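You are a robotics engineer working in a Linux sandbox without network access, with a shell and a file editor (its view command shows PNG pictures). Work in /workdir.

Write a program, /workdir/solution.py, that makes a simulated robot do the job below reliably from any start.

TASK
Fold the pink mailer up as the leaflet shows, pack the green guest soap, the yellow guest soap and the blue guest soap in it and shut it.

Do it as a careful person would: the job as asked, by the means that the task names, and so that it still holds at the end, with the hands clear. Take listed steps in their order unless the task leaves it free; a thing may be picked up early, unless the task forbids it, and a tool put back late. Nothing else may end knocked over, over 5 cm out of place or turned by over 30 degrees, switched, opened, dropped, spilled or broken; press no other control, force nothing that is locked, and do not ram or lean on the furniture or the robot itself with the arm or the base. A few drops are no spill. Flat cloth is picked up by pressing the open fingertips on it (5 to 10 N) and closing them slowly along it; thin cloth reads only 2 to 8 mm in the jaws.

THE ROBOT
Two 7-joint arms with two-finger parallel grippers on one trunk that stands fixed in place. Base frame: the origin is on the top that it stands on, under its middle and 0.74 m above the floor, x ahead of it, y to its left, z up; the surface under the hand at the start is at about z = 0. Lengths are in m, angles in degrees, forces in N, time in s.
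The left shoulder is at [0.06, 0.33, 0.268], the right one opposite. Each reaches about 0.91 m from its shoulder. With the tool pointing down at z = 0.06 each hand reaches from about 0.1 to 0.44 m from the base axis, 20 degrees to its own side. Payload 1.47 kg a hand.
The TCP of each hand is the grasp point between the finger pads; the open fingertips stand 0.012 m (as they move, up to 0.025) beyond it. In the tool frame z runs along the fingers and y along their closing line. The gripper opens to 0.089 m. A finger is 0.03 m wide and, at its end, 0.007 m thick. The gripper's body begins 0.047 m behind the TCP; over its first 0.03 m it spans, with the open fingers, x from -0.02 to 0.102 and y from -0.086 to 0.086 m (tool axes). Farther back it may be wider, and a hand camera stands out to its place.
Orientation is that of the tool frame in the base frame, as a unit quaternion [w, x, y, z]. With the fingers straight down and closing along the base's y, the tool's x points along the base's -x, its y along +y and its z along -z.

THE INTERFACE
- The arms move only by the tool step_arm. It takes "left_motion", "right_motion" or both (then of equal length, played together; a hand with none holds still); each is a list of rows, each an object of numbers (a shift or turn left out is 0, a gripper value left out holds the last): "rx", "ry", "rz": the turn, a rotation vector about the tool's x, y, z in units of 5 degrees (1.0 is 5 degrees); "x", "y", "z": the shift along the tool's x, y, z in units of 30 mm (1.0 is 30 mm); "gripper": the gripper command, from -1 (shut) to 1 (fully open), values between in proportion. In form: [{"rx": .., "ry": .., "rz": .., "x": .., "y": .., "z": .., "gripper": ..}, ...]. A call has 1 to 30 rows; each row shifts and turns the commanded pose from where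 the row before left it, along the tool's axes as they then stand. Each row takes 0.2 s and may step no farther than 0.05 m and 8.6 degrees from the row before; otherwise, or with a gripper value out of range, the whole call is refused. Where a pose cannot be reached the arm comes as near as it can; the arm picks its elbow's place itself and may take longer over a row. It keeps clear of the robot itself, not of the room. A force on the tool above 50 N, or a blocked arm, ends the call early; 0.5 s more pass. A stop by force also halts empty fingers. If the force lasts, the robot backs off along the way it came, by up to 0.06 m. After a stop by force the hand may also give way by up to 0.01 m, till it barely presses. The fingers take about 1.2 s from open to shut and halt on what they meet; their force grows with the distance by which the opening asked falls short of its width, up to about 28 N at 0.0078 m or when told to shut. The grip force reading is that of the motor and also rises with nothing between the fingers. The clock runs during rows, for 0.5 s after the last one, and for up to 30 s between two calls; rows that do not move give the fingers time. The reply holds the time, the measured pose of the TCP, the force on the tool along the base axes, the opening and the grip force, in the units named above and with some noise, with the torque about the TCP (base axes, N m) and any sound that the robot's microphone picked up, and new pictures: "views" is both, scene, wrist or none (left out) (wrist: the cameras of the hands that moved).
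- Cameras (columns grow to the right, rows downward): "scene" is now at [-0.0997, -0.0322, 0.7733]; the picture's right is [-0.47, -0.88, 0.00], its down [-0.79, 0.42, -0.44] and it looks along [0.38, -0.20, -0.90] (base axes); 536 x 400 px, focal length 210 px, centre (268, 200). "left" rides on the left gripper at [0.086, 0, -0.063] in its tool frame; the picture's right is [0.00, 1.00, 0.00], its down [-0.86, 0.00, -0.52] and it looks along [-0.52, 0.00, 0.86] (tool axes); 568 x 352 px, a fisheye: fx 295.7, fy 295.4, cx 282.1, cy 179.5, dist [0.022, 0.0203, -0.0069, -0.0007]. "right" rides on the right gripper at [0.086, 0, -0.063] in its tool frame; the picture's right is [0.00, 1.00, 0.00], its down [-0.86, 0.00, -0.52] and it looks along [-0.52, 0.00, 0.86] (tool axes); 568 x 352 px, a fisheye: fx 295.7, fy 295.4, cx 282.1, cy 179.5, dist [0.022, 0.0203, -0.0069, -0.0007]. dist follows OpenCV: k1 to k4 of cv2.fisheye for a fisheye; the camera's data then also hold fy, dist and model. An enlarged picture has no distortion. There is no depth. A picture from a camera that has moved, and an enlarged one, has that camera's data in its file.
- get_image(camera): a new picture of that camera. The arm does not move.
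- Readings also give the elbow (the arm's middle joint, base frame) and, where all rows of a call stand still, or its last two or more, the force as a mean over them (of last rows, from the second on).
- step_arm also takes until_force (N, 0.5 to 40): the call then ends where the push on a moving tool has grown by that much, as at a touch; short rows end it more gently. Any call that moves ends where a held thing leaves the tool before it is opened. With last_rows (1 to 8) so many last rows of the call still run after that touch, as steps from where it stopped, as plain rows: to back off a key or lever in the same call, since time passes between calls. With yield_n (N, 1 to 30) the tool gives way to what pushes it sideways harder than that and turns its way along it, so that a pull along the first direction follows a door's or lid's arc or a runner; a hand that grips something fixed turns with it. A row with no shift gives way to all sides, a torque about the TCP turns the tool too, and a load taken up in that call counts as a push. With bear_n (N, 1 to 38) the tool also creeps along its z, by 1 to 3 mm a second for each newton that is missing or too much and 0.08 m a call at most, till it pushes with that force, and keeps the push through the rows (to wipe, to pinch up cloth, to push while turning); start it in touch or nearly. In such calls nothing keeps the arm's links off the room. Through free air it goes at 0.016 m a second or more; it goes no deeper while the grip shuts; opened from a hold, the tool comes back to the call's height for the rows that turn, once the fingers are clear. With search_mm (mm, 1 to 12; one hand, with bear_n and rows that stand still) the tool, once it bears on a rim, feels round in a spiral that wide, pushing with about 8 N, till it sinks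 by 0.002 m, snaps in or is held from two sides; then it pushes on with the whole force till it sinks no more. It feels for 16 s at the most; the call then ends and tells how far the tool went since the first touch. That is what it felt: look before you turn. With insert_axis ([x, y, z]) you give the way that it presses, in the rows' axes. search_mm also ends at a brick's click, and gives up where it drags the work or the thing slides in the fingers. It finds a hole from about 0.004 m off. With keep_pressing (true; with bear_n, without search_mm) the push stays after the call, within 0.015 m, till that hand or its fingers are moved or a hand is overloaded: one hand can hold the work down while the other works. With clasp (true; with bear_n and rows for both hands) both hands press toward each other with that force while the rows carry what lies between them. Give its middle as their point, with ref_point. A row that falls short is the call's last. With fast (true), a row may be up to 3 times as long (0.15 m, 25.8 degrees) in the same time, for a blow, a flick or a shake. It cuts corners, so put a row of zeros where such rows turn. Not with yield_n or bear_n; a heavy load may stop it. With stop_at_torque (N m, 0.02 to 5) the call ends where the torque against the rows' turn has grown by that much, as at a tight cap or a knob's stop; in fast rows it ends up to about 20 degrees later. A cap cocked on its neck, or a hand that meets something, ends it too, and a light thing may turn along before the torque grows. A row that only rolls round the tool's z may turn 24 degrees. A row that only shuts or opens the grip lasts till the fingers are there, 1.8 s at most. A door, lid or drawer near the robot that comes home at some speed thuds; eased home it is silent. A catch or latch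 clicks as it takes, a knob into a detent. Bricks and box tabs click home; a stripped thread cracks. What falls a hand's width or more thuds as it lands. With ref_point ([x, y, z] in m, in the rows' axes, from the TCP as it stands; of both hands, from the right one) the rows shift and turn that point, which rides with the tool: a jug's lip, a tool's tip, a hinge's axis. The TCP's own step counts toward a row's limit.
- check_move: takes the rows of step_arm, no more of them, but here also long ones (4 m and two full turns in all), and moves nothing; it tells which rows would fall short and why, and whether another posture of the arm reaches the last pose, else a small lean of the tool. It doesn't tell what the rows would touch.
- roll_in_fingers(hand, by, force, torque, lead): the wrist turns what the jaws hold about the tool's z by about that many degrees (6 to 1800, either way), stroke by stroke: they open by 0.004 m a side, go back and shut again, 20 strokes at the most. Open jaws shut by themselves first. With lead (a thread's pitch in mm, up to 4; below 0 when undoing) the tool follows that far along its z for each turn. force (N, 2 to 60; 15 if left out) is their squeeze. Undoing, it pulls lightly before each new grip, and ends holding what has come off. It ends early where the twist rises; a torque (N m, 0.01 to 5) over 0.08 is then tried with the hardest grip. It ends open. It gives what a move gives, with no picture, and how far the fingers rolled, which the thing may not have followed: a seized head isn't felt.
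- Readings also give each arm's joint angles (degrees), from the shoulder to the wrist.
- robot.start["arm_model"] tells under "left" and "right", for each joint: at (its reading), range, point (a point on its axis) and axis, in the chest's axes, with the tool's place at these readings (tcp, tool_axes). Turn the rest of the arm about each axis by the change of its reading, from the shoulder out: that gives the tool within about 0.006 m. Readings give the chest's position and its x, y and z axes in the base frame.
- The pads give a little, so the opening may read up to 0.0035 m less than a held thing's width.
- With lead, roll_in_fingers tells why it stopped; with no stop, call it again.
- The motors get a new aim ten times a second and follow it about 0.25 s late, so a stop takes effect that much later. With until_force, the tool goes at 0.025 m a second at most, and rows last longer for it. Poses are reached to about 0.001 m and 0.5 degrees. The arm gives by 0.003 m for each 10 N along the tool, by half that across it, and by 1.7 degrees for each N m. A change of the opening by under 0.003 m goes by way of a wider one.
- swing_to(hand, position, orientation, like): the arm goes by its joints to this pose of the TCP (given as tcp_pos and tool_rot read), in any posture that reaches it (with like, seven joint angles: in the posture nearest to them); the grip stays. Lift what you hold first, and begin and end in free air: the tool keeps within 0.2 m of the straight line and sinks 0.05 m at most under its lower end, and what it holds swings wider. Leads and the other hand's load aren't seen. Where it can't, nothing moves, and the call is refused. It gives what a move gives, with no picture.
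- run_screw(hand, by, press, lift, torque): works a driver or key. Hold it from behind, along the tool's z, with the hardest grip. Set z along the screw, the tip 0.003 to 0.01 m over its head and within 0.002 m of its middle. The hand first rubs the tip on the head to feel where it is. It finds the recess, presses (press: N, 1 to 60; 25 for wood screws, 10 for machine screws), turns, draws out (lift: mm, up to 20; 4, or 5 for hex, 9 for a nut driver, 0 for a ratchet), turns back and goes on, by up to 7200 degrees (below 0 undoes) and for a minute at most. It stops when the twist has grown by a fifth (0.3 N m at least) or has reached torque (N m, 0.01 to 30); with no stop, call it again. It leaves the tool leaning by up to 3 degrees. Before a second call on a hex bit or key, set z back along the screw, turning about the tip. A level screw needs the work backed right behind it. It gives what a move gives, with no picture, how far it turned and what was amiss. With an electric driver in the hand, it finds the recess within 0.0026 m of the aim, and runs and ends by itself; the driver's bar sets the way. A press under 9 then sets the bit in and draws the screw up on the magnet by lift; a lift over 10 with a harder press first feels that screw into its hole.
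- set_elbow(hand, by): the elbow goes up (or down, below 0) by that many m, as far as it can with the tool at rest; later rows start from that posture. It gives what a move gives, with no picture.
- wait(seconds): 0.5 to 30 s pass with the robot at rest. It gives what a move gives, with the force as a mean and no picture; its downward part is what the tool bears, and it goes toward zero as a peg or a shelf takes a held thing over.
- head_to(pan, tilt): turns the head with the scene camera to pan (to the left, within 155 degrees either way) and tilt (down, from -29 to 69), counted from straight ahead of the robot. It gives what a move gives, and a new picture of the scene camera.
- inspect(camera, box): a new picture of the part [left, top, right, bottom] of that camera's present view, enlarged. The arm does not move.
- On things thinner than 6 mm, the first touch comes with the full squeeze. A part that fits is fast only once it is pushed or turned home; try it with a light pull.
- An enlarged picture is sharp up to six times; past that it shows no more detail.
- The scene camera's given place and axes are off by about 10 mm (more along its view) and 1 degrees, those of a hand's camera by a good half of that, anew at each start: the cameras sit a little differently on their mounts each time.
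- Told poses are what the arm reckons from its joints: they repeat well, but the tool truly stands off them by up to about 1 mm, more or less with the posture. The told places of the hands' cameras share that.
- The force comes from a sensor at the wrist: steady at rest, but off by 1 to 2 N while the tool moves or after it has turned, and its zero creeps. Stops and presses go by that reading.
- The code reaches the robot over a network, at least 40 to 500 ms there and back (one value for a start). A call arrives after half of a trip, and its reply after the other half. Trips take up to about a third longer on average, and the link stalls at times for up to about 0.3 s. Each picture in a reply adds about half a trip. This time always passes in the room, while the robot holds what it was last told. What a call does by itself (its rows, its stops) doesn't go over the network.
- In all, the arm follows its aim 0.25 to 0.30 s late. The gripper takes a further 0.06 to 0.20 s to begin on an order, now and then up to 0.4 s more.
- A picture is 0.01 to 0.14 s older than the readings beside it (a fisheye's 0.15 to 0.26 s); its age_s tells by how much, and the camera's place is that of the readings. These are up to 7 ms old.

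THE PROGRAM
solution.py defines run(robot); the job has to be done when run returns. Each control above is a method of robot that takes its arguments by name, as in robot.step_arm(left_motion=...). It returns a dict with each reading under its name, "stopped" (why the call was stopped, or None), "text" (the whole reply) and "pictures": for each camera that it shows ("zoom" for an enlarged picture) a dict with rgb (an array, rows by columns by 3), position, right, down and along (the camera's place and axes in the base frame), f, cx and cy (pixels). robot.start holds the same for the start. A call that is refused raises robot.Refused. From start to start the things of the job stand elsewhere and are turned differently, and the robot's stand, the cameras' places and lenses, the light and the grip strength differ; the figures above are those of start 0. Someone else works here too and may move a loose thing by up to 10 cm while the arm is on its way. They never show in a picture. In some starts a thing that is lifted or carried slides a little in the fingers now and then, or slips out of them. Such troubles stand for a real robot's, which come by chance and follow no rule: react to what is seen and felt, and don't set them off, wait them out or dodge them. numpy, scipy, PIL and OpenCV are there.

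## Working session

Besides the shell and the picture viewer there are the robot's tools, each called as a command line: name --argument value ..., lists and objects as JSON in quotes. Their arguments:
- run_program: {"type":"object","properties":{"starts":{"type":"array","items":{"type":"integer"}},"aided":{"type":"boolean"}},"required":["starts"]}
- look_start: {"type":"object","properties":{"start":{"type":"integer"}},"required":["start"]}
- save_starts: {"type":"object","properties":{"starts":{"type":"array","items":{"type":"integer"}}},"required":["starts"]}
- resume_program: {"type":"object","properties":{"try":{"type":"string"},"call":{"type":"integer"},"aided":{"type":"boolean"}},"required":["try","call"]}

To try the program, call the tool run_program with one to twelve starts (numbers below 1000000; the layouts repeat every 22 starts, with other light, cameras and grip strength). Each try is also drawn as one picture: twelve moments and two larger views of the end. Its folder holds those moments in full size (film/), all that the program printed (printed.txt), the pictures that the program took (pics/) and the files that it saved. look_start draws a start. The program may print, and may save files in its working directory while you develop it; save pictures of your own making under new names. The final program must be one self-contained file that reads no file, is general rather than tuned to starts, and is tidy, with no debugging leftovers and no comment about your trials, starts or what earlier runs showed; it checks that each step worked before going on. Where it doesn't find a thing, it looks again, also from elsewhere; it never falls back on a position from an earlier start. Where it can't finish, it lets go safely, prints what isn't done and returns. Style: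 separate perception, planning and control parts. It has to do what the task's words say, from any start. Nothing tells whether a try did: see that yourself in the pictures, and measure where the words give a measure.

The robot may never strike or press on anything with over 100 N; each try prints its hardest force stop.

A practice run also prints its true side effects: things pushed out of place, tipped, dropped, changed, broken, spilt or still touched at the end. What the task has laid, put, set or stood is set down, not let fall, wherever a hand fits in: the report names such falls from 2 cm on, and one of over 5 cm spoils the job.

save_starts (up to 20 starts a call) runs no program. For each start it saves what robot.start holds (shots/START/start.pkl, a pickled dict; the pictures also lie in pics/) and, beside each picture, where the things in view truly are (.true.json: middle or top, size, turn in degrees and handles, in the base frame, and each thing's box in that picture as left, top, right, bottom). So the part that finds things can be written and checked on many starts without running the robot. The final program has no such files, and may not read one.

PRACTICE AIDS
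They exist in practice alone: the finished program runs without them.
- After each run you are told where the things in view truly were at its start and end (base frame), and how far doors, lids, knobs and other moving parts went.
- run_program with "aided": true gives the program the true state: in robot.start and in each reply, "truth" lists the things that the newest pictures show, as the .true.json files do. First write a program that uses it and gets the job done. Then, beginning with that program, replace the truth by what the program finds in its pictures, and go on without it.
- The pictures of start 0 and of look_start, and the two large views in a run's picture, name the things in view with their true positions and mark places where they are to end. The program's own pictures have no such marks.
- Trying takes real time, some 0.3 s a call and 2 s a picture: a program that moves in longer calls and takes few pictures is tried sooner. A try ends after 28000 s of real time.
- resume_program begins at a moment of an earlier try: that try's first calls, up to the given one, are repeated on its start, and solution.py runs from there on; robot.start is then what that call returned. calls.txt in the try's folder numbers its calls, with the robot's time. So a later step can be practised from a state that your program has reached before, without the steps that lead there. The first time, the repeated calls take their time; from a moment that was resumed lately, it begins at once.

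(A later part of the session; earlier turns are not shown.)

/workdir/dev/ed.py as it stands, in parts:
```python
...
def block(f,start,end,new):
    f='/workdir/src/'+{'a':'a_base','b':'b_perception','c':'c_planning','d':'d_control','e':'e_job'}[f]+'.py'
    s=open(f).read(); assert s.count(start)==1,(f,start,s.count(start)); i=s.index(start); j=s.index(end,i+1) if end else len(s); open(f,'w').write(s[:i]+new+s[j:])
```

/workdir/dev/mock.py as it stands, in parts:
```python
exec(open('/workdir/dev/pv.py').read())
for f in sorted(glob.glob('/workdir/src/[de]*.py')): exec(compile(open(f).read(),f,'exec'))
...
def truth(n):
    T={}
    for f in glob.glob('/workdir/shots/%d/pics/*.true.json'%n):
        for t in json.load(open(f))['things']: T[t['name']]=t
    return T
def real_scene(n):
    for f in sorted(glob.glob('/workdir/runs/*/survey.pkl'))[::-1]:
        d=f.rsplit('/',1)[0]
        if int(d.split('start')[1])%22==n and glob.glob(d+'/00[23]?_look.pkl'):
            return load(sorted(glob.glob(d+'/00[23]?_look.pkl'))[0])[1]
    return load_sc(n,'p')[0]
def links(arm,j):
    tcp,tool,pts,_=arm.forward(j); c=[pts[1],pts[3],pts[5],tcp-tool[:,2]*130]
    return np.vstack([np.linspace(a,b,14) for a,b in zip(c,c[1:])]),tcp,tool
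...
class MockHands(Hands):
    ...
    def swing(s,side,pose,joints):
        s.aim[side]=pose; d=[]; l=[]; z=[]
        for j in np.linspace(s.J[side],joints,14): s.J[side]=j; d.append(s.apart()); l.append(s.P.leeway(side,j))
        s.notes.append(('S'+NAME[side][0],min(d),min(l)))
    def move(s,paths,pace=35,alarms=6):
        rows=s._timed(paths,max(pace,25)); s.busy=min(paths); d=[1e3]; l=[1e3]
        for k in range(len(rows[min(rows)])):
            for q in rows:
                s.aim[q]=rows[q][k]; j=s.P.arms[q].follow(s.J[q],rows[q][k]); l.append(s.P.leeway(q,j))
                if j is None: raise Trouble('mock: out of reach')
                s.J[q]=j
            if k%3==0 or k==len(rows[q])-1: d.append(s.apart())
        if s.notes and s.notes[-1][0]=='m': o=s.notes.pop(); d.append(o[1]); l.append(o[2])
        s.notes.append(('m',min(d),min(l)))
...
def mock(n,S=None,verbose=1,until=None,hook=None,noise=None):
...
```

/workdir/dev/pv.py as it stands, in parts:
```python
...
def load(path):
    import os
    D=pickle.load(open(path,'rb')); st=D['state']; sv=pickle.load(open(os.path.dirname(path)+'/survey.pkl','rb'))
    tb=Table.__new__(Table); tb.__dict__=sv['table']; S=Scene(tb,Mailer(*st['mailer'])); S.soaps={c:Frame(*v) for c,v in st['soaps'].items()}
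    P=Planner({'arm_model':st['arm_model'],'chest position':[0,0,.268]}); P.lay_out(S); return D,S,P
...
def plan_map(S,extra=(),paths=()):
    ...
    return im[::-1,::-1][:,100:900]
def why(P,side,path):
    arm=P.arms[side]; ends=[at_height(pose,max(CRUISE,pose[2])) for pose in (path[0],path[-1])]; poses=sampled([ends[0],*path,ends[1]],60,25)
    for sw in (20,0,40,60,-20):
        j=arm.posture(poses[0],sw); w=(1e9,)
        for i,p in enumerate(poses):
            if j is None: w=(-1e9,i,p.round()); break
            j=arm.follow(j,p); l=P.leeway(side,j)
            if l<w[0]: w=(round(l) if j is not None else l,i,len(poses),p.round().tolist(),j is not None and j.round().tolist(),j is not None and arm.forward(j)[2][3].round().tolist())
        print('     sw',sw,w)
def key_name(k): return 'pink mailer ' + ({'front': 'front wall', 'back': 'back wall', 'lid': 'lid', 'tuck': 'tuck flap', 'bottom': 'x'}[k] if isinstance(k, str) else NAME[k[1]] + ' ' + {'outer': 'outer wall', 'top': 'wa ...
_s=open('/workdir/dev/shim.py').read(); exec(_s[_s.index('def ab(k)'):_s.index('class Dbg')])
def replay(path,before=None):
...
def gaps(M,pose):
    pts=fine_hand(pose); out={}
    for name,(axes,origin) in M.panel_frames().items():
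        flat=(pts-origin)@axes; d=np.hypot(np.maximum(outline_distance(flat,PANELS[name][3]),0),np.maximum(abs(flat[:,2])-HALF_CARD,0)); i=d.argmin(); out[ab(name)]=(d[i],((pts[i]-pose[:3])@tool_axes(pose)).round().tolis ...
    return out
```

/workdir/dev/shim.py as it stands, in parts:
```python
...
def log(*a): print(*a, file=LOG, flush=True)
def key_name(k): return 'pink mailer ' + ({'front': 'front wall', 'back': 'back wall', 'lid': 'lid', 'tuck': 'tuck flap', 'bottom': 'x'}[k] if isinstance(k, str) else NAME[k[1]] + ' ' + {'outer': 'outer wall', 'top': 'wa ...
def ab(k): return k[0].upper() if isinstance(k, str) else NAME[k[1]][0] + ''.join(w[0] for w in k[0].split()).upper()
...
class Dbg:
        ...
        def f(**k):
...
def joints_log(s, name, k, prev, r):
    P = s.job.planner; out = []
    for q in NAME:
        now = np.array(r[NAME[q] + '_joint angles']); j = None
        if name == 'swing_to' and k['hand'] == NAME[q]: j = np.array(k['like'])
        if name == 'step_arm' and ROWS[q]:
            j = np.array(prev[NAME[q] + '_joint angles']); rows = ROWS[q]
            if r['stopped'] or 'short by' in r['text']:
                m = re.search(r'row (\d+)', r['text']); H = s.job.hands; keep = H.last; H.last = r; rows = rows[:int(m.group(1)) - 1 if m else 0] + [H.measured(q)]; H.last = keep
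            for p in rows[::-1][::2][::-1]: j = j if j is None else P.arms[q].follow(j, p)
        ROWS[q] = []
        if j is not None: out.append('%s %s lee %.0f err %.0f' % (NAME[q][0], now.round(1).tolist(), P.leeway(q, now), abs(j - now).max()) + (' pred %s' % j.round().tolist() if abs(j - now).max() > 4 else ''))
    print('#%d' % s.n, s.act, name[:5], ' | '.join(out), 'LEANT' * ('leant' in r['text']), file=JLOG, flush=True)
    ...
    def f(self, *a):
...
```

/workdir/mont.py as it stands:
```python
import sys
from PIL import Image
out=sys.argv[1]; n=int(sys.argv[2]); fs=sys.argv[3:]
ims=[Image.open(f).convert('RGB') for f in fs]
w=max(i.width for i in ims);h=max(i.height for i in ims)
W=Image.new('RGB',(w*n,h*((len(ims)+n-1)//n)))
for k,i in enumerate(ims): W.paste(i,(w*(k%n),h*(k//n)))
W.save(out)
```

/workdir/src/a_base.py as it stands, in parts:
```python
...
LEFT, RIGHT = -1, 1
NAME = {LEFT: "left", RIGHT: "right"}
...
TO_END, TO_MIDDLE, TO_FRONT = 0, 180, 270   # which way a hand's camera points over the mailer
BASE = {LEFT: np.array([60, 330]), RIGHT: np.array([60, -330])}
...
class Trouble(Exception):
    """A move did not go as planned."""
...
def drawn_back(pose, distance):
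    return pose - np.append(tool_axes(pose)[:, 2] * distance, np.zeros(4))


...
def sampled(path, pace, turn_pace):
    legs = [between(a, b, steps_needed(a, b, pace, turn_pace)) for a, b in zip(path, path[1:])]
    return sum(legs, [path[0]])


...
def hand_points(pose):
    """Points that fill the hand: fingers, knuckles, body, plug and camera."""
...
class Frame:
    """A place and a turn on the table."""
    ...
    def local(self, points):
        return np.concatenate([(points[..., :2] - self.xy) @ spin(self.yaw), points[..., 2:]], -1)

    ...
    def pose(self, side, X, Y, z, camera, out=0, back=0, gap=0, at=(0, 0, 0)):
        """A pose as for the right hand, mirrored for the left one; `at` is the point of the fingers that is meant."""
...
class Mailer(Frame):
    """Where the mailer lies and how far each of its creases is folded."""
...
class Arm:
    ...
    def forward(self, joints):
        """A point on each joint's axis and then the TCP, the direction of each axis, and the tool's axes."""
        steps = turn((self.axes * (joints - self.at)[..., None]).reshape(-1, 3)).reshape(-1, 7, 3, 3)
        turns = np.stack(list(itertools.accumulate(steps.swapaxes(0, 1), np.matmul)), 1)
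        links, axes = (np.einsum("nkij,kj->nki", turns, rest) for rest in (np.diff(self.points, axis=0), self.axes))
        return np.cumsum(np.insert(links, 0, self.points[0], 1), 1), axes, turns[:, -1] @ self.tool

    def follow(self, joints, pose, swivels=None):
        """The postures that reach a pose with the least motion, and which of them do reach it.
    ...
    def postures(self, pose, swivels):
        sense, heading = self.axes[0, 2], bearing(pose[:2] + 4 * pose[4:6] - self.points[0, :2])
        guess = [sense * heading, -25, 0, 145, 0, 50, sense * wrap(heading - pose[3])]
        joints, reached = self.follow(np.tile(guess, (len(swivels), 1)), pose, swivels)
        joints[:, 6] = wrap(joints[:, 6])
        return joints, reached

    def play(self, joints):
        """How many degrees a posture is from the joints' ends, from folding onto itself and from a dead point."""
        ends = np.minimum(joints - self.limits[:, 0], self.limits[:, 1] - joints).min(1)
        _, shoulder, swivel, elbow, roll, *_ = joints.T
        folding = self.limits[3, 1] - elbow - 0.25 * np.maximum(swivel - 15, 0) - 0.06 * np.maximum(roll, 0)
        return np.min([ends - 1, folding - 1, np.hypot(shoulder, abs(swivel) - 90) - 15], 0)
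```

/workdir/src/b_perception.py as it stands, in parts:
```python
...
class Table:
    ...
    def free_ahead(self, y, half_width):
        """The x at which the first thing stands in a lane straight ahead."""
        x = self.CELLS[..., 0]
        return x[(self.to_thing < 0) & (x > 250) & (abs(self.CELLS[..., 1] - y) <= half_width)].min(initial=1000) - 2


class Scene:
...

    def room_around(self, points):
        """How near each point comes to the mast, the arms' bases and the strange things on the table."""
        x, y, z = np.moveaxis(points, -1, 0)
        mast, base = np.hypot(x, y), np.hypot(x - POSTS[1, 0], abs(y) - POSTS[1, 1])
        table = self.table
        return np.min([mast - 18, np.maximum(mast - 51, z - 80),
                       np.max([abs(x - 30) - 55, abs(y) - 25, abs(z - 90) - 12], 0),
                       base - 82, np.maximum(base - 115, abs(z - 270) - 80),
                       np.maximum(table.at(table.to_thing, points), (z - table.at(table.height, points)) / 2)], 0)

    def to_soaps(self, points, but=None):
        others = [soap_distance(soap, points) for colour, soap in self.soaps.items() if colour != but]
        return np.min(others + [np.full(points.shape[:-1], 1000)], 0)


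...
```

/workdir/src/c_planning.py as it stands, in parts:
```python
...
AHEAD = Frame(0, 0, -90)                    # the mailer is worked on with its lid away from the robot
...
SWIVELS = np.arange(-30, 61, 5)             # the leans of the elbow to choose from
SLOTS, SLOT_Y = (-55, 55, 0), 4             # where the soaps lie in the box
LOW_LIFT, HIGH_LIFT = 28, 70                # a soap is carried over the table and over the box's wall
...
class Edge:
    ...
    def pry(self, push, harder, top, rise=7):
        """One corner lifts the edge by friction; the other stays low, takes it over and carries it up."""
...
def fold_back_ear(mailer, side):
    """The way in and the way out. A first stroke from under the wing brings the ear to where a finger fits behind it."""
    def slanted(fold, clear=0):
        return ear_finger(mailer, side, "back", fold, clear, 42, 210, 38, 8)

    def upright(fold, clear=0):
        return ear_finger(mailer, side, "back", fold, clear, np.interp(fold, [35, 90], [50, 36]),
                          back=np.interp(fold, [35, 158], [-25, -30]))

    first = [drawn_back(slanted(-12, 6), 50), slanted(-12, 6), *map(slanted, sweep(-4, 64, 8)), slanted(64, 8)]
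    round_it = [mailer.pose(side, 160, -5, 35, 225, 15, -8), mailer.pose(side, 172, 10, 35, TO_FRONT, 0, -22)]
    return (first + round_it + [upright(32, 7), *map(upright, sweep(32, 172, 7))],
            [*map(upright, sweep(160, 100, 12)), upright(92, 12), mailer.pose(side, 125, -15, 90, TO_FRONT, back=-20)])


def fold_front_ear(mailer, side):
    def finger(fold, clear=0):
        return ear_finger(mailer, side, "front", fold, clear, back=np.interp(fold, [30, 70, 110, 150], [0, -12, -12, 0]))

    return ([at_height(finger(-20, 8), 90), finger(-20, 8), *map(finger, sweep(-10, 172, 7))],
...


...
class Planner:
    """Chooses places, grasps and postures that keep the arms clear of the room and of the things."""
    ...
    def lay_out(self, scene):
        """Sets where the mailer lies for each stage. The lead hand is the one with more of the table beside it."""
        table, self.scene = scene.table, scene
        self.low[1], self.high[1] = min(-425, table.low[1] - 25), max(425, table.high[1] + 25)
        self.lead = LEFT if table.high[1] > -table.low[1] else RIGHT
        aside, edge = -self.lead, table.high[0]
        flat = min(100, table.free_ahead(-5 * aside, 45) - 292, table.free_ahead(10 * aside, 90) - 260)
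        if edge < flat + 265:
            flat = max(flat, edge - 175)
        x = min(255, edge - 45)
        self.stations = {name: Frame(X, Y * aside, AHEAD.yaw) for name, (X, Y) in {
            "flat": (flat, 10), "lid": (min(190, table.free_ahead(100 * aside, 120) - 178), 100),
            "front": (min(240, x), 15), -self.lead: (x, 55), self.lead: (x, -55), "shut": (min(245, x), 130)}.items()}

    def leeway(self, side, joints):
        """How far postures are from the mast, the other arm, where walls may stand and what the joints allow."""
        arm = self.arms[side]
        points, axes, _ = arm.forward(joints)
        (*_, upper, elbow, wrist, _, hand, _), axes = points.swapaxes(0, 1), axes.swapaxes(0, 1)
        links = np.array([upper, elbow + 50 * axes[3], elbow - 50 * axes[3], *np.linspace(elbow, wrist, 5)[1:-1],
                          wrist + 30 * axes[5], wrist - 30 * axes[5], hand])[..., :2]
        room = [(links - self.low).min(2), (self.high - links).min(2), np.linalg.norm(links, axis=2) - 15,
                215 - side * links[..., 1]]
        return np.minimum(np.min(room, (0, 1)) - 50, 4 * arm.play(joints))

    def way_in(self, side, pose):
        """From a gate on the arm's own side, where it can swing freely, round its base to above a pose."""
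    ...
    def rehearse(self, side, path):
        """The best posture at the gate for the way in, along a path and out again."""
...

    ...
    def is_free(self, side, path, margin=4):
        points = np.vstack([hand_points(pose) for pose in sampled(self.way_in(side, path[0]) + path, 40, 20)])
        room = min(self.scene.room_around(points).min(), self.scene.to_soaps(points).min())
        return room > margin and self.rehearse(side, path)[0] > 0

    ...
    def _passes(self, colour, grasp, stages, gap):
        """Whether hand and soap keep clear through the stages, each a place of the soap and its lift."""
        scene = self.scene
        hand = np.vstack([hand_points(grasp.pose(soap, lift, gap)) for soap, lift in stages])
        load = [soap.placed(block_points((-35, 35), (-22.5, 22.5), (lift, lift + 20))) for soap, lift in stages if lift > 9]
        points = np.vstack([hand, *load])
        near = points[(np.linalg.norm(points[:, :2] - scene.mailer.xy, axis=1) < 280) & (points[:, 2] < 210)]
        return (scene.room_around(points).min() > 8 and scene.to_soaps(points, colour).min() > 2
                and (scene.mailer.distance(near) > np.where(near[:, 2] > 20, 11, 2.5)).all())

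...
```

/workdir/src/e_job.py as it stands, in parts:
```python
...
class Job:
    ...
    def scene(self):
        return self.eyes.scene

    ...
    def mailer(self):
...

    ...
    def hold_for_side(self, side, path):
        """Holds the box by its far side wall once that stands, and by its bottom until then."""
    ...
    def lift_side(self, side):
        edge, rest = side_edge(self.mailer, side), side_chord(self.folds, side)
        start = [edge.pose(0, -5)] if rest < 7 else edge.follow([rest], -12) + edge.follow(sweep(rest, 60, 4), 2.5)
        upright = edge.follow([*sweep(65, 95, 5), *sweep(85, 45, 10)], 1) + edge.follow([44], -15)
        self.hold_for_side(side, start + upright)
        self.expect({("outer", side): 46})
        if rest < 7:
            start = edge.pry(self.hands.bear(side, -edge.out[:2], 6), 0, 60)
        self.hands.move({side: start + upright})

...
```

```bash
cd /workdir && cat > /tmp/e2.py <<'EOF'
import sys; sys.path.insert(0,'dev'); from ed import *
sub('b','base - 82,','base - 66 - berth,')
sub('b','def room_around(self, points):','def room_around(self, points, berth=0):')
sub('c','SLOTS, SLOT_Y =','BERTH = 17                                  # the robot keeps its hands this much farther from its bases\nSLOTS, SLOT_Y =')
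sub('c','room = min(self.scene.room_around(points).min(),','room = min(self.scene.room_around(points, BERTH).min(),')
sub('c','''        return (scene.room_around(points).min() > 8 and scene.to_soaps(points, colour).min() > 2
''','''        return (min(scene.room_around(points).min(), scene.room_around(hand, BERTH).min()) > 8
                and scene.to_soaps(points, colour).min() > 2
''')
s=open('dev/mock.py').read()
s=s.replace("tcp,tool,pts,_=arm.forward(j);","pts,_,tool=[x[0] for x in arm.forward(j[None])]; tcp=pts[-1];")
s=s.replace("l.append(s.P.leeway(side,j))","l.append(s.P.leeway(side,j[None])[0])")
s=s.replace("j=s.P.arms[q].follow(s.J[q],rows[q][k]); l.append(s.P.leeway(q,j))\n                if j is None: raise Trouble('mock: out of reach')\n                s.J[q]=j","j,ok=s.P.arms[q].follow(s.J[q][None],rows[q][k]); l.append(s.P.leeway(q,j)[0])\n                if not ok[0]: raise Trouble('mock: out of reach')\n                s.J[q]=j[0]")
open('dev/mock.py','w').write(s)
s=open('dev/shim.py').read()
s=s.replace("j = j if j is None else P.arms[q].follow(j, p)","j = P.arms[q].follow(j[None], p)[0][0]").replace("P.leeway(q, now)","P.leeway(q, now[None])[0]")
open('dev/shim.py','w').write(s)
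s=open('dev/pv.py').read()
i=s.index('def why('); j=s.index('def key_name')
s=s[:i]+'''def terms(P,side,j):
    arm=P.arms[side]; points,axes,_=[x[0] for x in arm.forward(j[None])]; e,w=points[3],points[4]
    L=np.array([points[2],e+50*axes[3],e-50*axes[3],*np.linspace(e,w,5)[1:-1],w+30*axes[5],w-30*axes[5],points[6]])[:,:2]
    ends=np.minimum(j-arm.limits[:,0],arm.limits[:,1]-j)
    return {'wall':min((L-P.low).min(),(P.high-L).min())-50,'mast':np.linalg.norm(L,axis=1).min()-65,'cross':(165-side*L[:,1]).min(),'j%d'%(ends.argmin()+1):4*(ends.min()-1),'fold':4*(180-j[3]-.25*max(j[2]-15,0)-.06*max(j[4],0))+.01,'dead':4*(np.hypot(j[1],abs(j[2])-90)-15)}
def why(P,side,path,sws=(-20,-10,0,10,20,30,40,50,60)):
    arm=P.arms[side]; a=P.way_in(side,path[0]); n0=len(sampled(a+path[:1],45,15)); n1=len(sampled(a+path,45,15)); poses=sampled(a+path+P.way_in(side,path[-1])[::-1],45,15)
    for sw in sws:
        j=arm.postures(poses[0],np.array([sw]))[0]; W={}
        for i,p in enumerate(poses):
            j,ok=arm.follow(j,p); T=terms(P,side,j[0])
            if not ok[0]: W['lost']=(-99,i,p,j[0]); break
            for k,v in T.items():
                if v<W.get(k,(12,))[0]: W[k]=(v,i,p,j[0])
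        o=sorted(W.items(),key=lambda x:x[1][0])
        print('     sw',sw,' '.join('%s %.0f@%s'%(k,v[0],'in' if v[1]<n0-1 else 'out' if v[1]>=n1 else '%d/%d'%(v[1]-n0+1,n1-n0)) for k,v in o),*([o[0][1][2].round().astype(int).tolist(),o[0][1][3].round().astype(int).tolist()] if o else []))
'''+s[j:]
open('dev/pv.py','w').write(s)
EOF
python3 /tmp/e2.py
cat > /tmp/t7.py <<'EOF'
exec(open('dev/mock.py').read())
_h=Job.hover
def hover(self,side,path):
    l,j=self.planner.rehearse(side,path)
    if l<LIM:
        import traceback
        print('  LOW',[f.name for f in traceback.extract_stack()][-5:-1],NAME[side],round(l),round(j[2]),np.r_[self.mailer.xy].round())
        if WHY: why(self.planner,side,path)
    gate,*w=self.planner.way_in(side,path[0]); self.hands.swing(side,gate,j); self.at_work.append(side); self.hands.move({side:w})
Job.hover=hover
LIM=int(sys.argv[1]); WHY=int(sys.argv[2])
for n in sys.argv[3:]:
    t=time.time(); print('==',n); J=mock(int(n),verbose=0); print(J.end,round(time.time()-t),'s',' '.join('%s:%.0f/%.0f'%(a[0],a[2],a[3]) for a in J.acts if a[2]<15 or a[3]<0), {k:sum(a[0]==k for a in J.acts) for k in ('park_one','clasp','pack_next')},flush=True)
EOF
python3 /tmp/t7.py 8 0 12 > /tmp/o1 & python3 /tmp/t7.py 8 0 16 > /tmp/o2; wait; cat /tmp/o1 /tmp/o2
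```

```text
== 12
  LOW ['push_lid', 'hold_down', 'land', 'reach'] right -11 20 [190. 100.]
  LOW ['push_lid', 'hold_down', 'land', 'reach'] right 7 20 [255.  55.]
  LOW ['fold_ears', 'hold_for_side', 'hold_down', 'reach'] right -40 15 [255.  55.]
  LOW ['lift_side', 'hold_for_side', 'hold_down', 'reach'] right 1 20 [255.  55.]
  LOW ['lock_side', 'hold_for_side', 'hold_down', 'reach'] right -4 37 [255.  55.]
  LOW ['attempt', 'carry', 'land', 'reach'] right -7 20 [255.  55.]
  LOW ['fold_ears', 'hold_for_side', 'land', 'reach'] right -14 20 [255. -55.]
  LOW ['attempt', 'fold_ears', 'hold_for_side', 'reach'] left 6 -29 [255. -55.]
  LOW ['lock_side', 'hold_for_side', 'land', 'reach'] right -14 20 [255. -55.]
  LOW ['pack_next', 'park_one', 'move_soap', 'reach'] left 3 20 [255.  55.]
packing the soaps: yellow, blue 96 s survey:151/-356 stand_lid:82/-10 fold_front:13/19 fold_ears:9/-218 lift_side:84/-32 lock_side:14/-4 carry:204/-7 fold_ears:67/-14 lock_side:63/-14 pack_next:15/3 {'park_one': 1, 'clasp': 3, 'pack_next': 12}
== 16
  LOW ['attempt', 'park_one', 'move_soap', 'reach'] left 5 -29 [144. -46.]
  LOW ['fold_ears', 'hold_for_side', 'hold_down', 'reach'] left 6 -29 [255. -55.]
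  LOW ['attempt', 'fold_ears', 'hold_for_side', 'reach'] right 6 -29 [255.  55.]
  LOW ['attempt', 'bend_tuck', 'hold_by_rim', 'reach'] right 0 -29 [ 245. -130.]
done 28 s survey:151/-104 fold_front:13/26 fold_ears:9/6 lift_side:84/-9 lock_side:14/33 lift_side:104/-9 fold_wing:6/34 fold_wing:6/30 bend_tuck:20/-0 {'park_one': 3, 'clasp': 2, 'pack_next': 5}
```

```bash
cd /workdir && sed -i 's/if WHY: why(self.planner,side,path)/if WHY: why(self.planner,side,path,(0,15,30,45))/' /tmp/t7.py && sed -i 's/J=mock(int(n),verbose=0)/J=mock(int(n),verbose=0,until=os.environ.get("UNTIL"))/; 1a import os' /tmp/t7.py && UNTIL=pack_next python3 /tmp/t7.py 8 1 12
```

```text
== 12
  LOW ['push_lid', 'hold_down', 'land', 'reach'] right -11 20 [190. 100.]
     sw 0 wall -65@in [200, -100, 211, 540, 0, 0, 0] [37, -44, 18, 150, 13, 73, -134]
     sw 15 wall -22@in fold 4@1/1 [200, -100, 173, 540, 0, 0, 0] [22, -47, 33, 155, 25, 69, -144]
     sw 30 fold -15@1/1 [200, -100, 12, 540, 0, 0, 0] [-5, -37, 77, 165, 60, 42, -163]
     sw 45 fold -18@1/1 wall -9@in j7 -0@1/1 [200, -100, 12, 540, 0, 0, 0] [-13, -73, 85, 162, 80, 75, -174]
  LOW ['push_lid', 'hold_down', 'land', 'reach'] right 7 20 [255.  55.]
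     sw 0 wall -45@in [265, -145, 250, 180, 0, 0, 0] [27, -42, 11, 144, 8, 77, -146]
     sw 15 wall 3@in [265, -145, 250, 180, 0, 0, 0] [10, -45, 23, 143, 17, 80, -156]
     sw 30 fold -6@1/1 [265, -145, 12, 180, 0, 0, 0] [-17, -25, 70, 165, 47, 33, -171]
     sw 45 j7 -60@1/1 fold -13@1/1 [265, -145, 12, 180, 0, 0, 0] [-30, -61, 85, 161, 75, 65, -189]
  LOW ['fold_ears', 'hold_for_side', 'hold_down', 'reach'] right -40 15 [255.  55.]
     sw 0 wall -60@out fold -21@20/91 j4 12@18/91 [220, -70, 250, 180, -12, 0, 0] [35, -45, 25, 145, 8, 70, -128]
     sw 15 wall -33@out fold -32@20/91 dead -19@85/91 [220, -70, 210, 180, -12, 0, 0] [24, -49, 36, 151, 18, 65, -135]
     sw 30 fold -42@20/91 wall -9@out dead 5@85/91 [265, -117, 35, 180, -22, 0, 0] [4, -35, 75, 173, 46, 17, -146]
     sw 45 fold -47@19/91 wall -7@2/91 dead -2@7/91 j7 7@21/91 mast 11@44/91 [261, -114, 35, 169, -18, -4, 0] [-3, -56, 84, 170, 78, 39, -160]
  LOW ['lift_side', 'hold_for_side', 'hold_down', 'reach'] right 1 20 [255.  55.]
     sw 0 wall -51@out [284, -149, 250, 180, 0, -8, 0] [25, -43, 6, 146, 12, 73, -153]
     sw 15 wall 3@out [284, -149, 250, 180, 0, -8, 0] [8, -46, 18, 146, 21, 76, -163]
     sw 30 j7 -27@15/15 fold -9@0/15 [284, -149, 69, 180, 0, -8, 0] [-9, -36, 50, 165, 49, 47, -181]
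     sw 45 j7 -75@9/15 fold -17@0/15 wall -3@7/15 [283, -45, 109, 180, -18, 0, 0] [-16, -74, 76, 151, 66, 65, 193]
  LOW ['lock_side', 'hold_for_side', 'hold_down', 'reach'] right -4 37 [255.  55.]
     sw 0 wall -56@34/87 [231, -153, 130, 180, 0, 0, 0] [32, -44, 15, 165, 12, 59, -144]
     sw 15 wall -14@33/87 [215, -118, 130, 180, 0, 0, 0] [20, -45, 34, 161, 26, 61, -148]
     sw 30 dead -9@9/87 fold 3@36/87 [361, 15, 186, 180, 0, 0, 0] [-33, -7, 80, 121, 8, 60, -138]
     sw 45 j7 -11@36/87 fold -6@36/87 wall 0@19/87 [231, -153, 70, 180, 0, 0, 0] [-10, -62, 63, 166, 57, 69, -177]
  LOW ['attempt', 'carry', 'land', 'reach'] right -7 20 [255.  55.]
     sw 0 wall -67@out [231, -155, 250, 180, 0, 0, 36] [30, -49, 11, 148, 9, 81, -144]
     sw 15 wall -17@out fold 1@6/6 [231, -155, 206, 180, 0, 0, 36] [15, -53, 24, 154, 19, 77, -154]
     sw 30 fold -17@6/6 [231, -155, 30, 180, 0, 0, 36] [0, -37, 59, 170, 50, 43, -168]
     sw 45 j7 -36@6/6 fold -27@6/6 wall 1@out [231, -155, 30, 180, 0, 0, 36] [-16, -66, 77, 167, 72, 69, -183]
  LOW ['fold_ears', 'hold_for_side', 'land', 'reach'] right -14 20 [255. -55.]
     sw 0 wall -66@in [231, -155, 213, 180, 0, 0, 30] [30, -49, 12, 154, 10, 75, -144]
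     sw 15 wall -15@in fold -4@1/1 [231, -155, 213, 180, 0, 0, 30] [14, -53, 24, 153, 19, 78, -155]
     sw 30 fold -24@1/1 j7 8@1/1 [231, -155, 18, 180, 0, 0, 30] [-6, -37, 66, 170, 56, 42, -172]
     sw 45 j7 -44@1/1 fold -32@1/1 wall -1@in [231, -155, 18, 180, 0, 0, 30] [-18, -70, 81, 167, 77, 72, -185]
  LOW ['attempt', 'fold_ears', 'hold_for_side', 'reach'] left 6 -29 [255. -55.]
     sw 0 fold -21@20/91 j4 12@18/91 [265, 117, 35, -180, -22, 0, 0] [14, -27, 53, 176, 5, 12, -119]
     sw 15 fold -32@20/91 dead -19@85/91 [265, 117, 35, -180, -22, 0, 0] [11, -29, 62, 175, 21, 13, -129]
     sw 30 fold -42@20/91 dead 6@85/91 [265, 117, 35, -180, -22, 0, 0] [4, -35, 75, 173, 46, 17, -146]
     sw 45 fold -47@19/91 wall -6@51/91 dead -2@7/91 j7 7@21/91 mast 11@44/91 [261, 114, 35, -169, -18, 4, 0] [-3, -56, 84, 170, 78, 39, -160]
  LOW ['lock_side', 'hold_for_side', 'land', 'reach'] right -14 20 [255. -55.]
     sw 0 wall -66@in [231, -155, 213, 180, 0, 0, 30] [30, -49, 12, 154, 10, 75, -144]
     sw 15 wall -15@in fold -4@1/1 [231, -155, 213, 180, 0, 0, 30] [14, -53, 24, 153, 19, 78, -155]
     sw 30 fold -24@1/1 j7 8@1/1 [231, -155, 18, 180, 0, 0, 30] [-6, -37, 66, 170, 56, 42, -172]
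     sw 45 j7 -44@1/1 fold -32@1/1 wall -1@in [231, -155, 18, 180, 0, 0, 30] [-18, -70, 81, 167, 77, 72, -185]
until 16 s survey:151/-356 stand_lid:82/-10 fold_front:13/19 fold_ears:9/-218 lift_side:84/-32 lock_side:14/-4 carry:204/-7 fold_ears:67/-14 lock_side:63/-14 {'park_one': 1, 'clasp': 3, 'pack_next': 0}
```

```bash
cd /workdir && cat > /tmp/t8.py <<'EOF'
exec(open('dev/mock.py').read())
S=real_scene(9); P=Planner(pickle.load(open(f'/workdir/shots/9/start.pkl','rb'))); P.lay_out(S)
M=Mailer(255,55,-90,{'front':87,'back':88,'lid':9}); side=RIGHT
a,b=fold_back_ear(M,side); c,d=fold_front_ear(M,side); arm=P.arms[side]
w=sampled(P.way_in(side,a[0])+a[:1],45,15); sws=np.array([-10,5,20]); j=arm.postures(w[0],sws)[0]
for p in w: j=arm.follow(j,p)[0]
for i,p in enumerate(a+b+c+d):
    j=arm.follow(j,p)[0]; G=gaps(M,p)
    if i<20 or i%3==0: print(i,M.local(p[:3]).round().astype(int).tolist(),'play',arm.play(j).round().tolist(),'wall',[round(terms(P,side,q)['wall']) for q in j],j[1].round().astype(int).tolist(),'W %.0f L %.0f F %.0f'%(G['rW'][0],G['L'][0],G['F'][0]),'room %.0f'%S.room_around(hand_points(p)).min())
EOF
python3 /tmp/t8.py
```

```text
0 [168, 86, 61] play [21.0, 21.0, 20.0] wall [93, 109, 119] [30, -5, -12, 155, 61, 44, -153] W 43 L 69 F 141 room -16
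1 [137, 80, 22] play [12.0, 13.0, 13.0] wall [157, 143, 134] [34, 5, -9, 152, 74, 40, -161] W 6 L 27 F 122 room -32
2 [141, 69, 23] play [12.0, 12.0, 13.0] wall [148, 138, 133] [34, 3, -9, 154, 75, 40, -162] W 7 L 28 F 113 room -25
3 [143, 65, 23] play [12.0, 12.0, 12.0] wall [143, 136, 132] [34, 2, -9, 155, 75, 40, -162] W 7 L 30 F 110 room -21
4 [144, 60, 23] play [12.0, 12.0, 12.0] wall [138, 134, 132] [34, 1, -9, 156, 75, 39, -162] W 8 L 32 F 105 room -15
5 [145, 54, 23] play [12.0, 12.0, 12.0] wall [133, 132, 131] [34, 0, -9, 157, 76, 39, -162] W 9 L 34 F 101 room -10
6 [145, 49, 24] play [12.0, 12.0, 12.0] wall [128, 130, 131] [35, -1, -8, 158, 76, 39, -162] W 11 L 36 F 95 room -4
7 [144, 43, 24] play [12.0, 12.0, 12.0] wall [124, 129, 131] [35, -1, -8, 159, 77, 38, -162] W 14 L 38 F 90 room -3
8 [142, 37, 24] play [12.0, 12.0, 12.0] wall [121, 127, 132] [35, -2, -7, 160, 78, 38, -162] W 18 L 41 F 84 room -3
9 [139, 31, 25] play [12.0, 12.0, 12.0] wall [118, 127, 132] [36, -3, -7, 161, 79, 37, -162] W 21 L 43 F 77 room 4
10 [135, 26, 25] play [12.0, 12.0, 12.0] wall [117, 127, 133] [37, -3, -6, 161, 80, 37, -162] W 15 L 44 F 71 room 4
11 [131, 21, 25] play [13.0, 12.0, 12.0] wall [117, 128, 134] [38, -4, -5, 162, 81, 36, -162] W 9 L 42 F 64 room 4
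12 [138, 24, 25] play [12.0, 12.0, 12.0] wall [114, 125, 132] [37, -4, -6, 162, 80, 37, -162] W 17 L 47 F 71 room 4
13 [160, -5, 35] play [1.0, -1.0, -4.0] wall [76, 88, 106] [38, -21, 23, 176, 51, 11, -123] W 22 L 53 F 61 room 39
14 [172, 10, 35] play [-4.0, -6.0, -9.0] wall [116, 114, 96] [14, -27, 55, 176, 8, 12, -121] W 36 L 51 F 48 room 49
15 [155, 46, 24] play [-4.0, -6.0, -8.0] wall [155, 145, 132] [-14, -23, 76, 170, -3, 3, -115] W 6 L 18 F 45 room 17
16 [151, 40, 24] play [-4.0, -6.0, -8.0] wall [151, 140, 126] [-12, -23, 75, 170, -2, 4, -114] W 6 L 19 F 43 room 23
17 [148, 34, 24] play [-4.0, -6.0, -8.0] wall [146, 135, 120] [-10, -24, 75, 170, -1, 5, -113] W 7 L 23 F 41 room 29
18 [144, 29, 25] play [-4.0, -6.0, -8.0] wall [141, 130, 115] [-9, -24, 76, 170, -1, 6, -112] W 10 L 27 F 39 room 34
19 [139, 25, 25] play [-4.0, -5.0, -8.0] wall [138, 126, 110] [-9, -25, 77, 170, 0, 6, -110] W 14 L 31 F 36 room 38
21 [128, 19, 25] play [-3.0, -5.0, -7.0] wall [133, 120, 103] [-9, -25, 80, 168, 0, 7, -108] W 20 L 30 F 32 room 43
24 [110, 16, 23] play [-2.0, -4.0, -5.0] wall [131, 117, 99] [-14, -26, 87, 166, 0, 8, -105] W 24 L 24 F 27 room 39
27 [99, 15, 21] play [-2.0, -3.0, -5.0] wall [128, 114, 96] [-17, -27, 92, 164, 0, 8, -103] W 28 L 28 F 23 room 36
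30 [88, 15, 18] play [-1.0, -2.0, -4.0] wall [126, 112, 93] [-21, -28, 96, 162, 0, 8, -102] W 29 L 29 F 21 room 36
33 [76, 21, 18] play [0.0, -1.0, -2.0] wall [126, 112, 93] [-25, -29, 100, 159, -1, 8, -101] W 25 L 25 F 23 room 41
36 [66, 33, 18] play [1.0, 1.0, -0.0] wall [133, 119, 100] [-30, -30, 104, 157, -1, 8, -102] W 19 L 14 F 17 room 45
39 [85, 16, 18] play [-1.0, -2.0, -3.0] wall [126, 112, 93] [-22, -29, 97, 161, -1, 8, -101] W 28 L 28 F 21 room 37
42 [104, 15, 22] play [-2.0, -3.0, -5.0] wall [130, 116, 97] [-16, -27, 90, 165, -1, 8, -104] W 26 L 26 F 25 room 37
45 [125, -89, 90] play [14.0, 12.0, 9.0] wall [48, 56, 71] [39, -32, 31, 163, 22, 47, -129] W 91 L 87 F 44 room 60
48 [135, -71, 22] play [9.0, 7.0, 3.0] wall [102, 107, 117] [34, -16, 35, 167, 20, 28, -130] W 60 L 65 F 20 room 43
51 [140, -58, 23] play [10.0, 8.0, 4.0] wall [105, 110, 121] [32, -16, 33, 167, 19, 28, -132] W 47 L 57 F 23 room 48
54 [139, -43, 24] play [10.0, 8.0, 4.0] wall [109, 115, 126] [29, -15, 35, 166, 15, 26, -130] W 37 L 49 F 23 room 47
57 [131, -29, 25] play [9.0, 6.0, 2.0] wall [117, 122, 133] [24, -15, 42, 167, 5, 21, -120] W 34 L 43 F 18 room 39
60 [116, -19, 23] play [10.0, 7.0, 2.0] wall [132, 137, 148] [15, -12, 50, 164, -4, 18, -111] W 30 L 32 F 15 room 25
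63 [103, -15, 18] play [12.0, 8.0, 3.0] wall [142, 147, 160] [8, -8, 56, 162, -12, 18, -105] W 27 L 27 F 15 room 29
66 [93, -14, 13] play [15.0, 11.0, -2.0] wall [149, 152, 164] [5, -3, 55, 158, -14, 20, -106] W 19 L 19 F 18 room 37
69 [81, -17, 11] play [20.0, 16.0, 2.0] wall [156, 154, 168] [5, 2, 54, 154, -8, 24, -114] W 9 L 8 F 19 room 46
72 [70, -26, 11] play [21.0, 18.0, 3.0] wall [159, 155, 180] [6, 4, 54, 152, -8, 26, -112] W 16 L 12 F 10 room 41
75 [79, -18, 11] play [20.0, 17.0, 3.0] wall [157, 154, 173] [5, 3, 54, 153, -7, 25, -115] W 7 L 6 F 18 room 48
78 [99, -14, 16] play [13.0, 9.0, -2.0] wall [145, 150, 122] [6, -6, 56, 161, -16, 18, -103] W 25 L 25 F 16 room 31
81 [125, -35, 90] play [12.0, 10.0, -9.0] wall [63, 71, -12] [32, -32, 37, 164, 12, 37, -124] W 67 L 67 F 37 room 50
```

```bash
cd /workdir && cat > /tmp/t9.py <<'EOF'
exec(open('dev/mock.py').read())
print(truth(9)['mailer leaflet'])
for n in range(22):
    T=truth(n).get('mailer leaflet'); S=real_scene(n)
    if T and T['centre'][0]>0:
        F=Frame(T['centre'][0]*1000,T['centre'][1]*1000,T['yaw']); c=S.table.CELLS[S.table.to_thing<0]; l=F.local(c); l=l[(abs(l[:,0])<T['size'][0]*500-30)&(abs(l[:,1])<250)]
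        print(n,np.round(F.xy).tolist(),T['yaw'],'foot',np.percentile(l[:,1],1).round(),end=' | ')
ims=[plan_map(real_scene(n))[20:400,60:740] for n in (9,6)]
cv2.imwrite('/tmp/m.png',np.hstack(ims))
EOF
python3 /tmp/t9.py; ls runs/087_start9/film | head -20; python3 mont.py /tmp/m2.png 2 shots/9/pics/000_scene.png runs/087_start9/film/$(ls runs/087_start9/film | tail -1)
```

```text
{'name': 'mailer leaflet', 'centre': [0.456, 0.052, 0.133], 'size': [0.42, 0.193, 0.265], 'yaw': -100.0, 'tilt': 0, 'foot_top_z': [0.0, 0.265], 'box': [-66, 231, 119, 447]}
0 [506.0, -253.0] -82.0 foot -93.0 | 1 [519.0, -49.0] -94.0 foot -95.0 | 2 [496.0, -241.0] -100.0 foot -94.0 | 4 [484.0, 214.0] -82.0 foot -93.0 | 6 [476.0, 197.0] -96.0 foot -96.0 | 8 [491.0, -82.0] -93.0 foot -93.0 | 9 [456.0, 52.0] -100.0 foot -95.0 | 10 [491.0, -228.0] -89.0 foot -94.0 | 11 [501.0, -133.0] -91.0 foot -94.0 | 12 [511.0, 195.0] -91.0 foot -94.0 | 13 [512.0, -210.0] -94.0 foot -94.0 | 15 [482.0, -213.0] -104.0 foot -95.0 | 16 [503.0, -93.0] -92.0 foot -94.0 | 17 [503.0, 30.0] -81.0 foot -94.0 | 18 [493.0, 171.0] -97.0 foot -93.0 | 20 [494.0, 103.0] -91.0 foot -95.0 | 21 [468.0, 230.0] -79.0 foot -93.0 | 00_0s.png
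01_14s.png
02_20s.png
03_32s.png
04_40s.png
05_55s.png
06_74s.png
07_91s.png
08_115s.png
09_134s.png
10_140s.png
11_145s.png
```

View /tmp/m2.png

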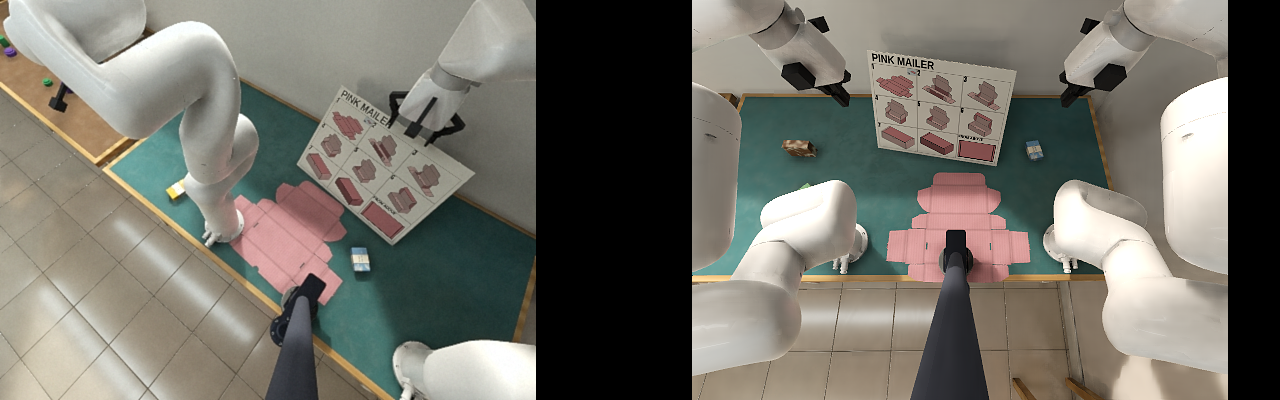

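```bash
cd /workdir && cat > /tmp/t8.py <<'EOF'
exec(open('dev/mock.py').read())
M=Mailer(255,55,-90,{'front':87,'back':88,'lid':9,('back ear',1):32}); side=RIGHT
a,b=fold_back_ear(M,side); A,B=a[12],a[15]
def sc(W):
    P=sampled([A,*W,B],8,6); G=[gaps(M,p) for p in P[1:-1]]
    return round(min(g['rW'][0] for g in G[:-1]),1),round(min(np.linalg.norm(drawn_back(p,250)[:2]-BASE[side]) for p in P)),[round(g['rBE'][0]) for g in G]
print(sc(a[13:15]),np.linalg.norm(drawn_back(B,250)[:2]-BASE[side]))
for w in [(185,40,30,240,5,-5),(180,30,30,245,8,-6),(175,25,30,250,10,-8),(180,35,30,255,5,-10),(175,20,30,235,12,-3),(180,25,30,240,5,-5),(170,20,30,245,10,-6)]:
    print(w,sc([M.pose(side,*w)]))
EOF
python3 /tmp/t8.py
```

```text
(np.float64(5.6), 224, [0, 4, 10, 16, 23, 28, 28, 27, 27, 27, 26, 26, 25, 25, 25, 19, 14, 10, 7, 4]) 267.05021650053857
(185, 40, 30, 240, 5, -5) (np.float64(0.0), 266, [0, 0, 3, 7, 13, 19, 25, 31, 27, 22, 18, 14, 10, 6])
(180, 30, 30, 245, 8, -6) (np.float64(0.0), 260, [0, 1, 3, 7, 11, 14, 18, 22, 26, 21, 17, 13, 9, 5])
(175, 25, 30, 250, 10, -8) (np.float64(0.0), 249, [0, 1, 4, 6, 9, 12, 16, 19, 23, 18, 13, 8, 5])
(180, 35, 30, 255, 5, -10) (np.float64(0.0), 258, [0, 1, 2, 5, 8, 12, 15, 18, 22, 25, 19, 13, 7])
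(175, 20, 30, 235, 12, -3) (np.float64(0.0), 255, [0, 3, 6, 10, 14, 19, 23, 20, 17, 13, 10, 8, 5, 3])
(180, 25, 30, 240, 5, -5) (np.float64(0.0), 263, [0, 2, 5, 9, 13, 17, 21, 25, 21, 18, 14, 10, 7, 4])
(170, 20, 30, 245, 10, -6) (np.float64(0.0), 254, [0, 1, 4, 6, 9, 13, 16, 20, 16, 12, 9, 5, 3])
```

```bash
cd /workdir && cat > /tmp/t8.py <<'EOF'
exec(open('dev/mock.py').read())
M=Mailer(255,55,-90,{'front':87,'back':88,'lid':9,('back ear',1):32,('front ear',1):-12}); side=RIGHT
a,b=fold_back_ear(M,side); A,B=a[12],a[15]
def sc(W):
    P=sampled([A,*W,B],10,8); G=[gaps(M,p) for p in P[1:]]
    return round(min(np.linalg.norm(drawn_back(p,250)[:2]-BASE[side]) for p in P)),[round(g['rW'][0]) for g in G],[round(g['rBE'][0]) for g in G],round(min(g['rFE'][0] for g in G))
print(sc(a[13:15]))
for W in [[(150,-12,30,225,8,0),(166,5,30,270,0,-8)],[(148,-12,30,215,12,2),(166,0,30,270,0,-8)],[(146,-10,30,215,14,2),(168,8,30,270,-1,-12)],[(146,-10,30,215,14,2),(168,-5,30,265,0,-8)]]:
    print(W,sc([M.pose(side,*w) for w in W]))
EOF
python3 /tmp/t8.py
```

```text
(224, [7, 7, 14, 22, 24, 21, 21, 25, 30, 35, 36, 29, 23, 17, 12, 6], [2, 10, 19, 28, 28, 27, 27, 26, 26, 25, 25, 18, 12, 8, 4, 2], 23)
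[(150, -12, 30, 225, 8, 0), (166, 5, 30, 270, 0, -8)] (261, [6, 1, 2, 7, 10, 8, 8, 9, 12, 16, 18, 16, 14, 12, 9, 6], [0, 4, 11, 18, 25, 23, 22, 21, 21, 20, 20, 14, 8, 5, 3, 2], 23)
[(148, -12, 30, 215, 12, 2), (166, 0, 30, 270, 0, -8)] (261, [6, 1, 5, 11, 12, 10, 9, 10, 12, 16, 20, 19, 17, 15, 12, 10, 6], [1, 8, 16, 25, 24, 23, 23, 23, 23, 23, 24, 24, 16, 9, 6, 3, 2], 23)
[(146, -10, 30, 215, 14, 2), (168, 8, 30, 270, -1, -12)] (260, [7, 2, 4, 10, 11, 9, 7, 10, 12, 15, 20, 20, 17, 15, 12, 10, 6], [1, 6, 14, 22, 21, 20, 19, 19, 19, 19, 20, 20, 14, 9, 6, 3, 2], 23)
[(146, -10, 30, 215, 14, 2), (168, -5, 30, 265, 0, -8)] (260, [7, 2, 4, 10, 12, 10, 10, 12, 16, 21, 26, 23, 20, 17, 13, 10, 6], [1, 6, 14, 22, 22, 23, 24, 25, 26, 27, 29, 21, 14, 8, 5, 3, 2], 23)
```

```bash
cd /workdir && sed -i '/^print(sc(a/d; s/^for W in .*/for W in [[(138,-8,27,210,25,8),(168,-5,30,265,0,-8)],[(140,-5,27,210,26,6),(168,-5,30,265,0,-8)],[(140,-10,27,212,24,6),(168,-5,30,265,0,-10)]]:/' /tmp/t8.py && python3 /tmp/t8.py
```

```text
[(138, -8, 27, 210, 25, 8), (168, -5, 30, 265, 0, -8)] (259, [9, 1, 2, 5, 7, 8, 10, 9, 11, 14, 20, 26, 23, 20, 17, 13, 10, 6], [0, 4, 10, 18, 18, 19, 20, 21, 23, 25, 27, 29, 21, 14, 8, 5, 3, 2], 23)
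[(140, -5, 27, 210, 26, 6), (168, -5, 30, 265, 0, -8)] (253, [8, 2, 7, 8, 9, 11, 10, 12, 14, 20, 26, 23, 20, 17, 13, 10, 6], [0, 7, 16, 17, 18, 19, 21, 23, 25, 27, 29, 21, 14, 8, 5, 3, 2], 23)
[(140, -10, 27, 212, 24, 6), (168, -5, 30, 265, 0, -10)] (252, [9, 1, 5, 10, 11, 12, 12, 12, 15, 18, 24, 28, 24, 20, 17, 14, 10, 6], [0, 5, 12, 20, 21, 21, 22, 23, 24, 26, 28, 29, 22, 15, 8, 5, 3, 2], 23)
```

```bash
cd /workdir && cat >> /tmp/t8.py <<'EOF'
rng=np.random.default_rng(0); best=(-1e9,)
w0=np.array([[150,0,30,215,22,3],[168,-5,30,265,0,-8.]])
def f(w):
    P=sampled([A,*[M.pose(side,*x) for x in w],B],10,8); W=min(gaps(M,p)['rW'][0] for p in P[1:-2]); d=min(np.linalg.norm(drawn_back(p,250)[:2]-BASE[side]) for p in P)
    return min(W,9)*4+min(d,265),W,d
for i in range(260):
    w=w0+rng.normal(size=(2,6))*[5,6,3,6,4,3]*(i>0); w[:,2]=np.clip(w[:,2],16,40); w[:,1]=np.maximum(w[:,1],-12); w=w.round(); r=f(w)
    if r[0]>best[0]: best=r; w0=w
print(best,w0); print(sc([M.pose(side,*x) for x in w0]))
EOF
sed -i 's/^for W in .*/for W in []:/' /tmp/t8.py; time python3 /tmp/t8.py
```

```text
(301, np.float64(9.360063282849945), np.float64(267.05021650053857)) [[178.  -3.  24. 200.   6.   6.]
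 [166.  -4.  35. 257.  -4.  -9.]]
(267, [14, 12, 11, 11, 9, 9, 12, 14, 13, 10, 11, 16, 23, 20, 19, 17, 13, 10, 6], [0, 8, 16, 25, 33, 32, 32, 32, 32, 30, 28, 27, 27, 20, 13, 8, 4, 2, 2], 23)
real	4m35.027s
user	4m22.426s
sys	0m12.727s
```

```bash
cd /workdir && cat > /tmp/e3.py <<'EOF'
import sys; sys.path.insert(0,'dev'); from ed import *
sub('c','mailer.pose(side, 160, -5, 35, 225, 15, -8), mailer.pose(side, 172, 10, 35, TO_FRONT, 0, -22)]','mailer.pose(side, 178, -3, 24, 200, 8, 6), mailer.pose(side, 168, -5, 35, 260, -3, -9)]')
sub('c','min(-425, table.low[1] - 25), max(425, table.high[1] + 25)','min(-440, table.low[1] - 38), max(440, table.high[1] + 38)')
block('c','        x = min(255, edge - 45)','    def leeway','''        self.stations["flat"] = Frame(flat, 10 * aside, AHEAD.yaw)
        for name, x, y, from_edge, lane, half_width, from_things in (
                ("lid", 215, 100, 70, 100, 120, 178), ("front", 255, 15, 40, 15, 120, 95),
                (-self.lead, 275, 90, 25, -60, 30, 92), (self.lead, 275, -55, 25, 95, 30, 92),
                ("shut", 275, 130, 25, 130, 110, 80)):
            x = min(x, edge - from_edge, table.free_ahead(lane * aside, half_width) - from_things)
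            self.stations[name] = Frame(x, y * aside, AHEAD.yaw)

''')
sub('e','self.hold_for_side(side, start + upright)','self.hold_for_side(side, start + edge.pry(3, 0, 60) + upright)')
EOF
python3 /tmp/e3.py; export UNTIL=pack_next; python3 /tmp/t7.py 10 0 12 9 > /tmp/o1 & python3 /tmp/t7.py 10 0 5 3 > /tmp/o2; wait; cat /tmp/o1 /tmp/o2
```

```text
== 12
  LOW ['prepare', 'attempt', 'attempt', 'clasp'] right 4 20 [156. 151.]
  LOW ['raise_lid', 'hold_down', 'land', 'reach'] left 10 -15 [100.  10.]
  LOW ['push_lid', 'hold_down', 'land', 'reach'] right 4 20 [215. 100.]
  LOW ['fold_ears', 'hold_for_side', 'hold_down', 'reach'] right -10 44 [275.  90.]
  LOW ['lift_side', 'hold_for_side', 'hold_down', 'reach'] right -9 20 [275.  90.]
  LOW ['lock_side', 'hold_for_side', 'hold_down', 'reach'] right 7 10 [275.  90.]
  LOW ['attempt', 'carry', 'land', 'reach'] right 4 15 [275.  90.]
  LOW ['fold_ears', 'hold_for_side', 'land', 'reach'] right 1 15 [275. -55.]
  LOW ['lock_side', 'hold_for_side', 'land', 'reach'] right 1 15 [275. -55.]
until 13 s survey:151/-356 fold_front:13/16 fold_ears:9/-5 lift_side:84/-8 lock_side:14/14 {'park_one': 1, 'clasp': 3, 'pack_next': 0}
== 9
  LOW ['raise_lid', 'hold_down', 'land', 'reach'] left -12 -5 [46. 10.]
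until 8 s survey:151/-356 raise_lid:81/-8 fold_front:13/24 fold_ears:9/15 lock_side:14/15 {'park_one': 1, 'clasp': 2, 'pack_next': 0}
== 5
  LOW ['attempt', 'park_one', 'move_soap', 'reach'] left 9 15 [ 142. -133.]
clasp: there is no room to slide the blank
idle clasp 9 s survey:151/-355 {'park_one': 1, 'clasp': 1, 'pack_next': 0}
== 3
park one: no soap can be set aside
idle park_one 13 s survey:117/-335 {'park_one': 2, 'clasp': 0, 'pack_next': 0}
```

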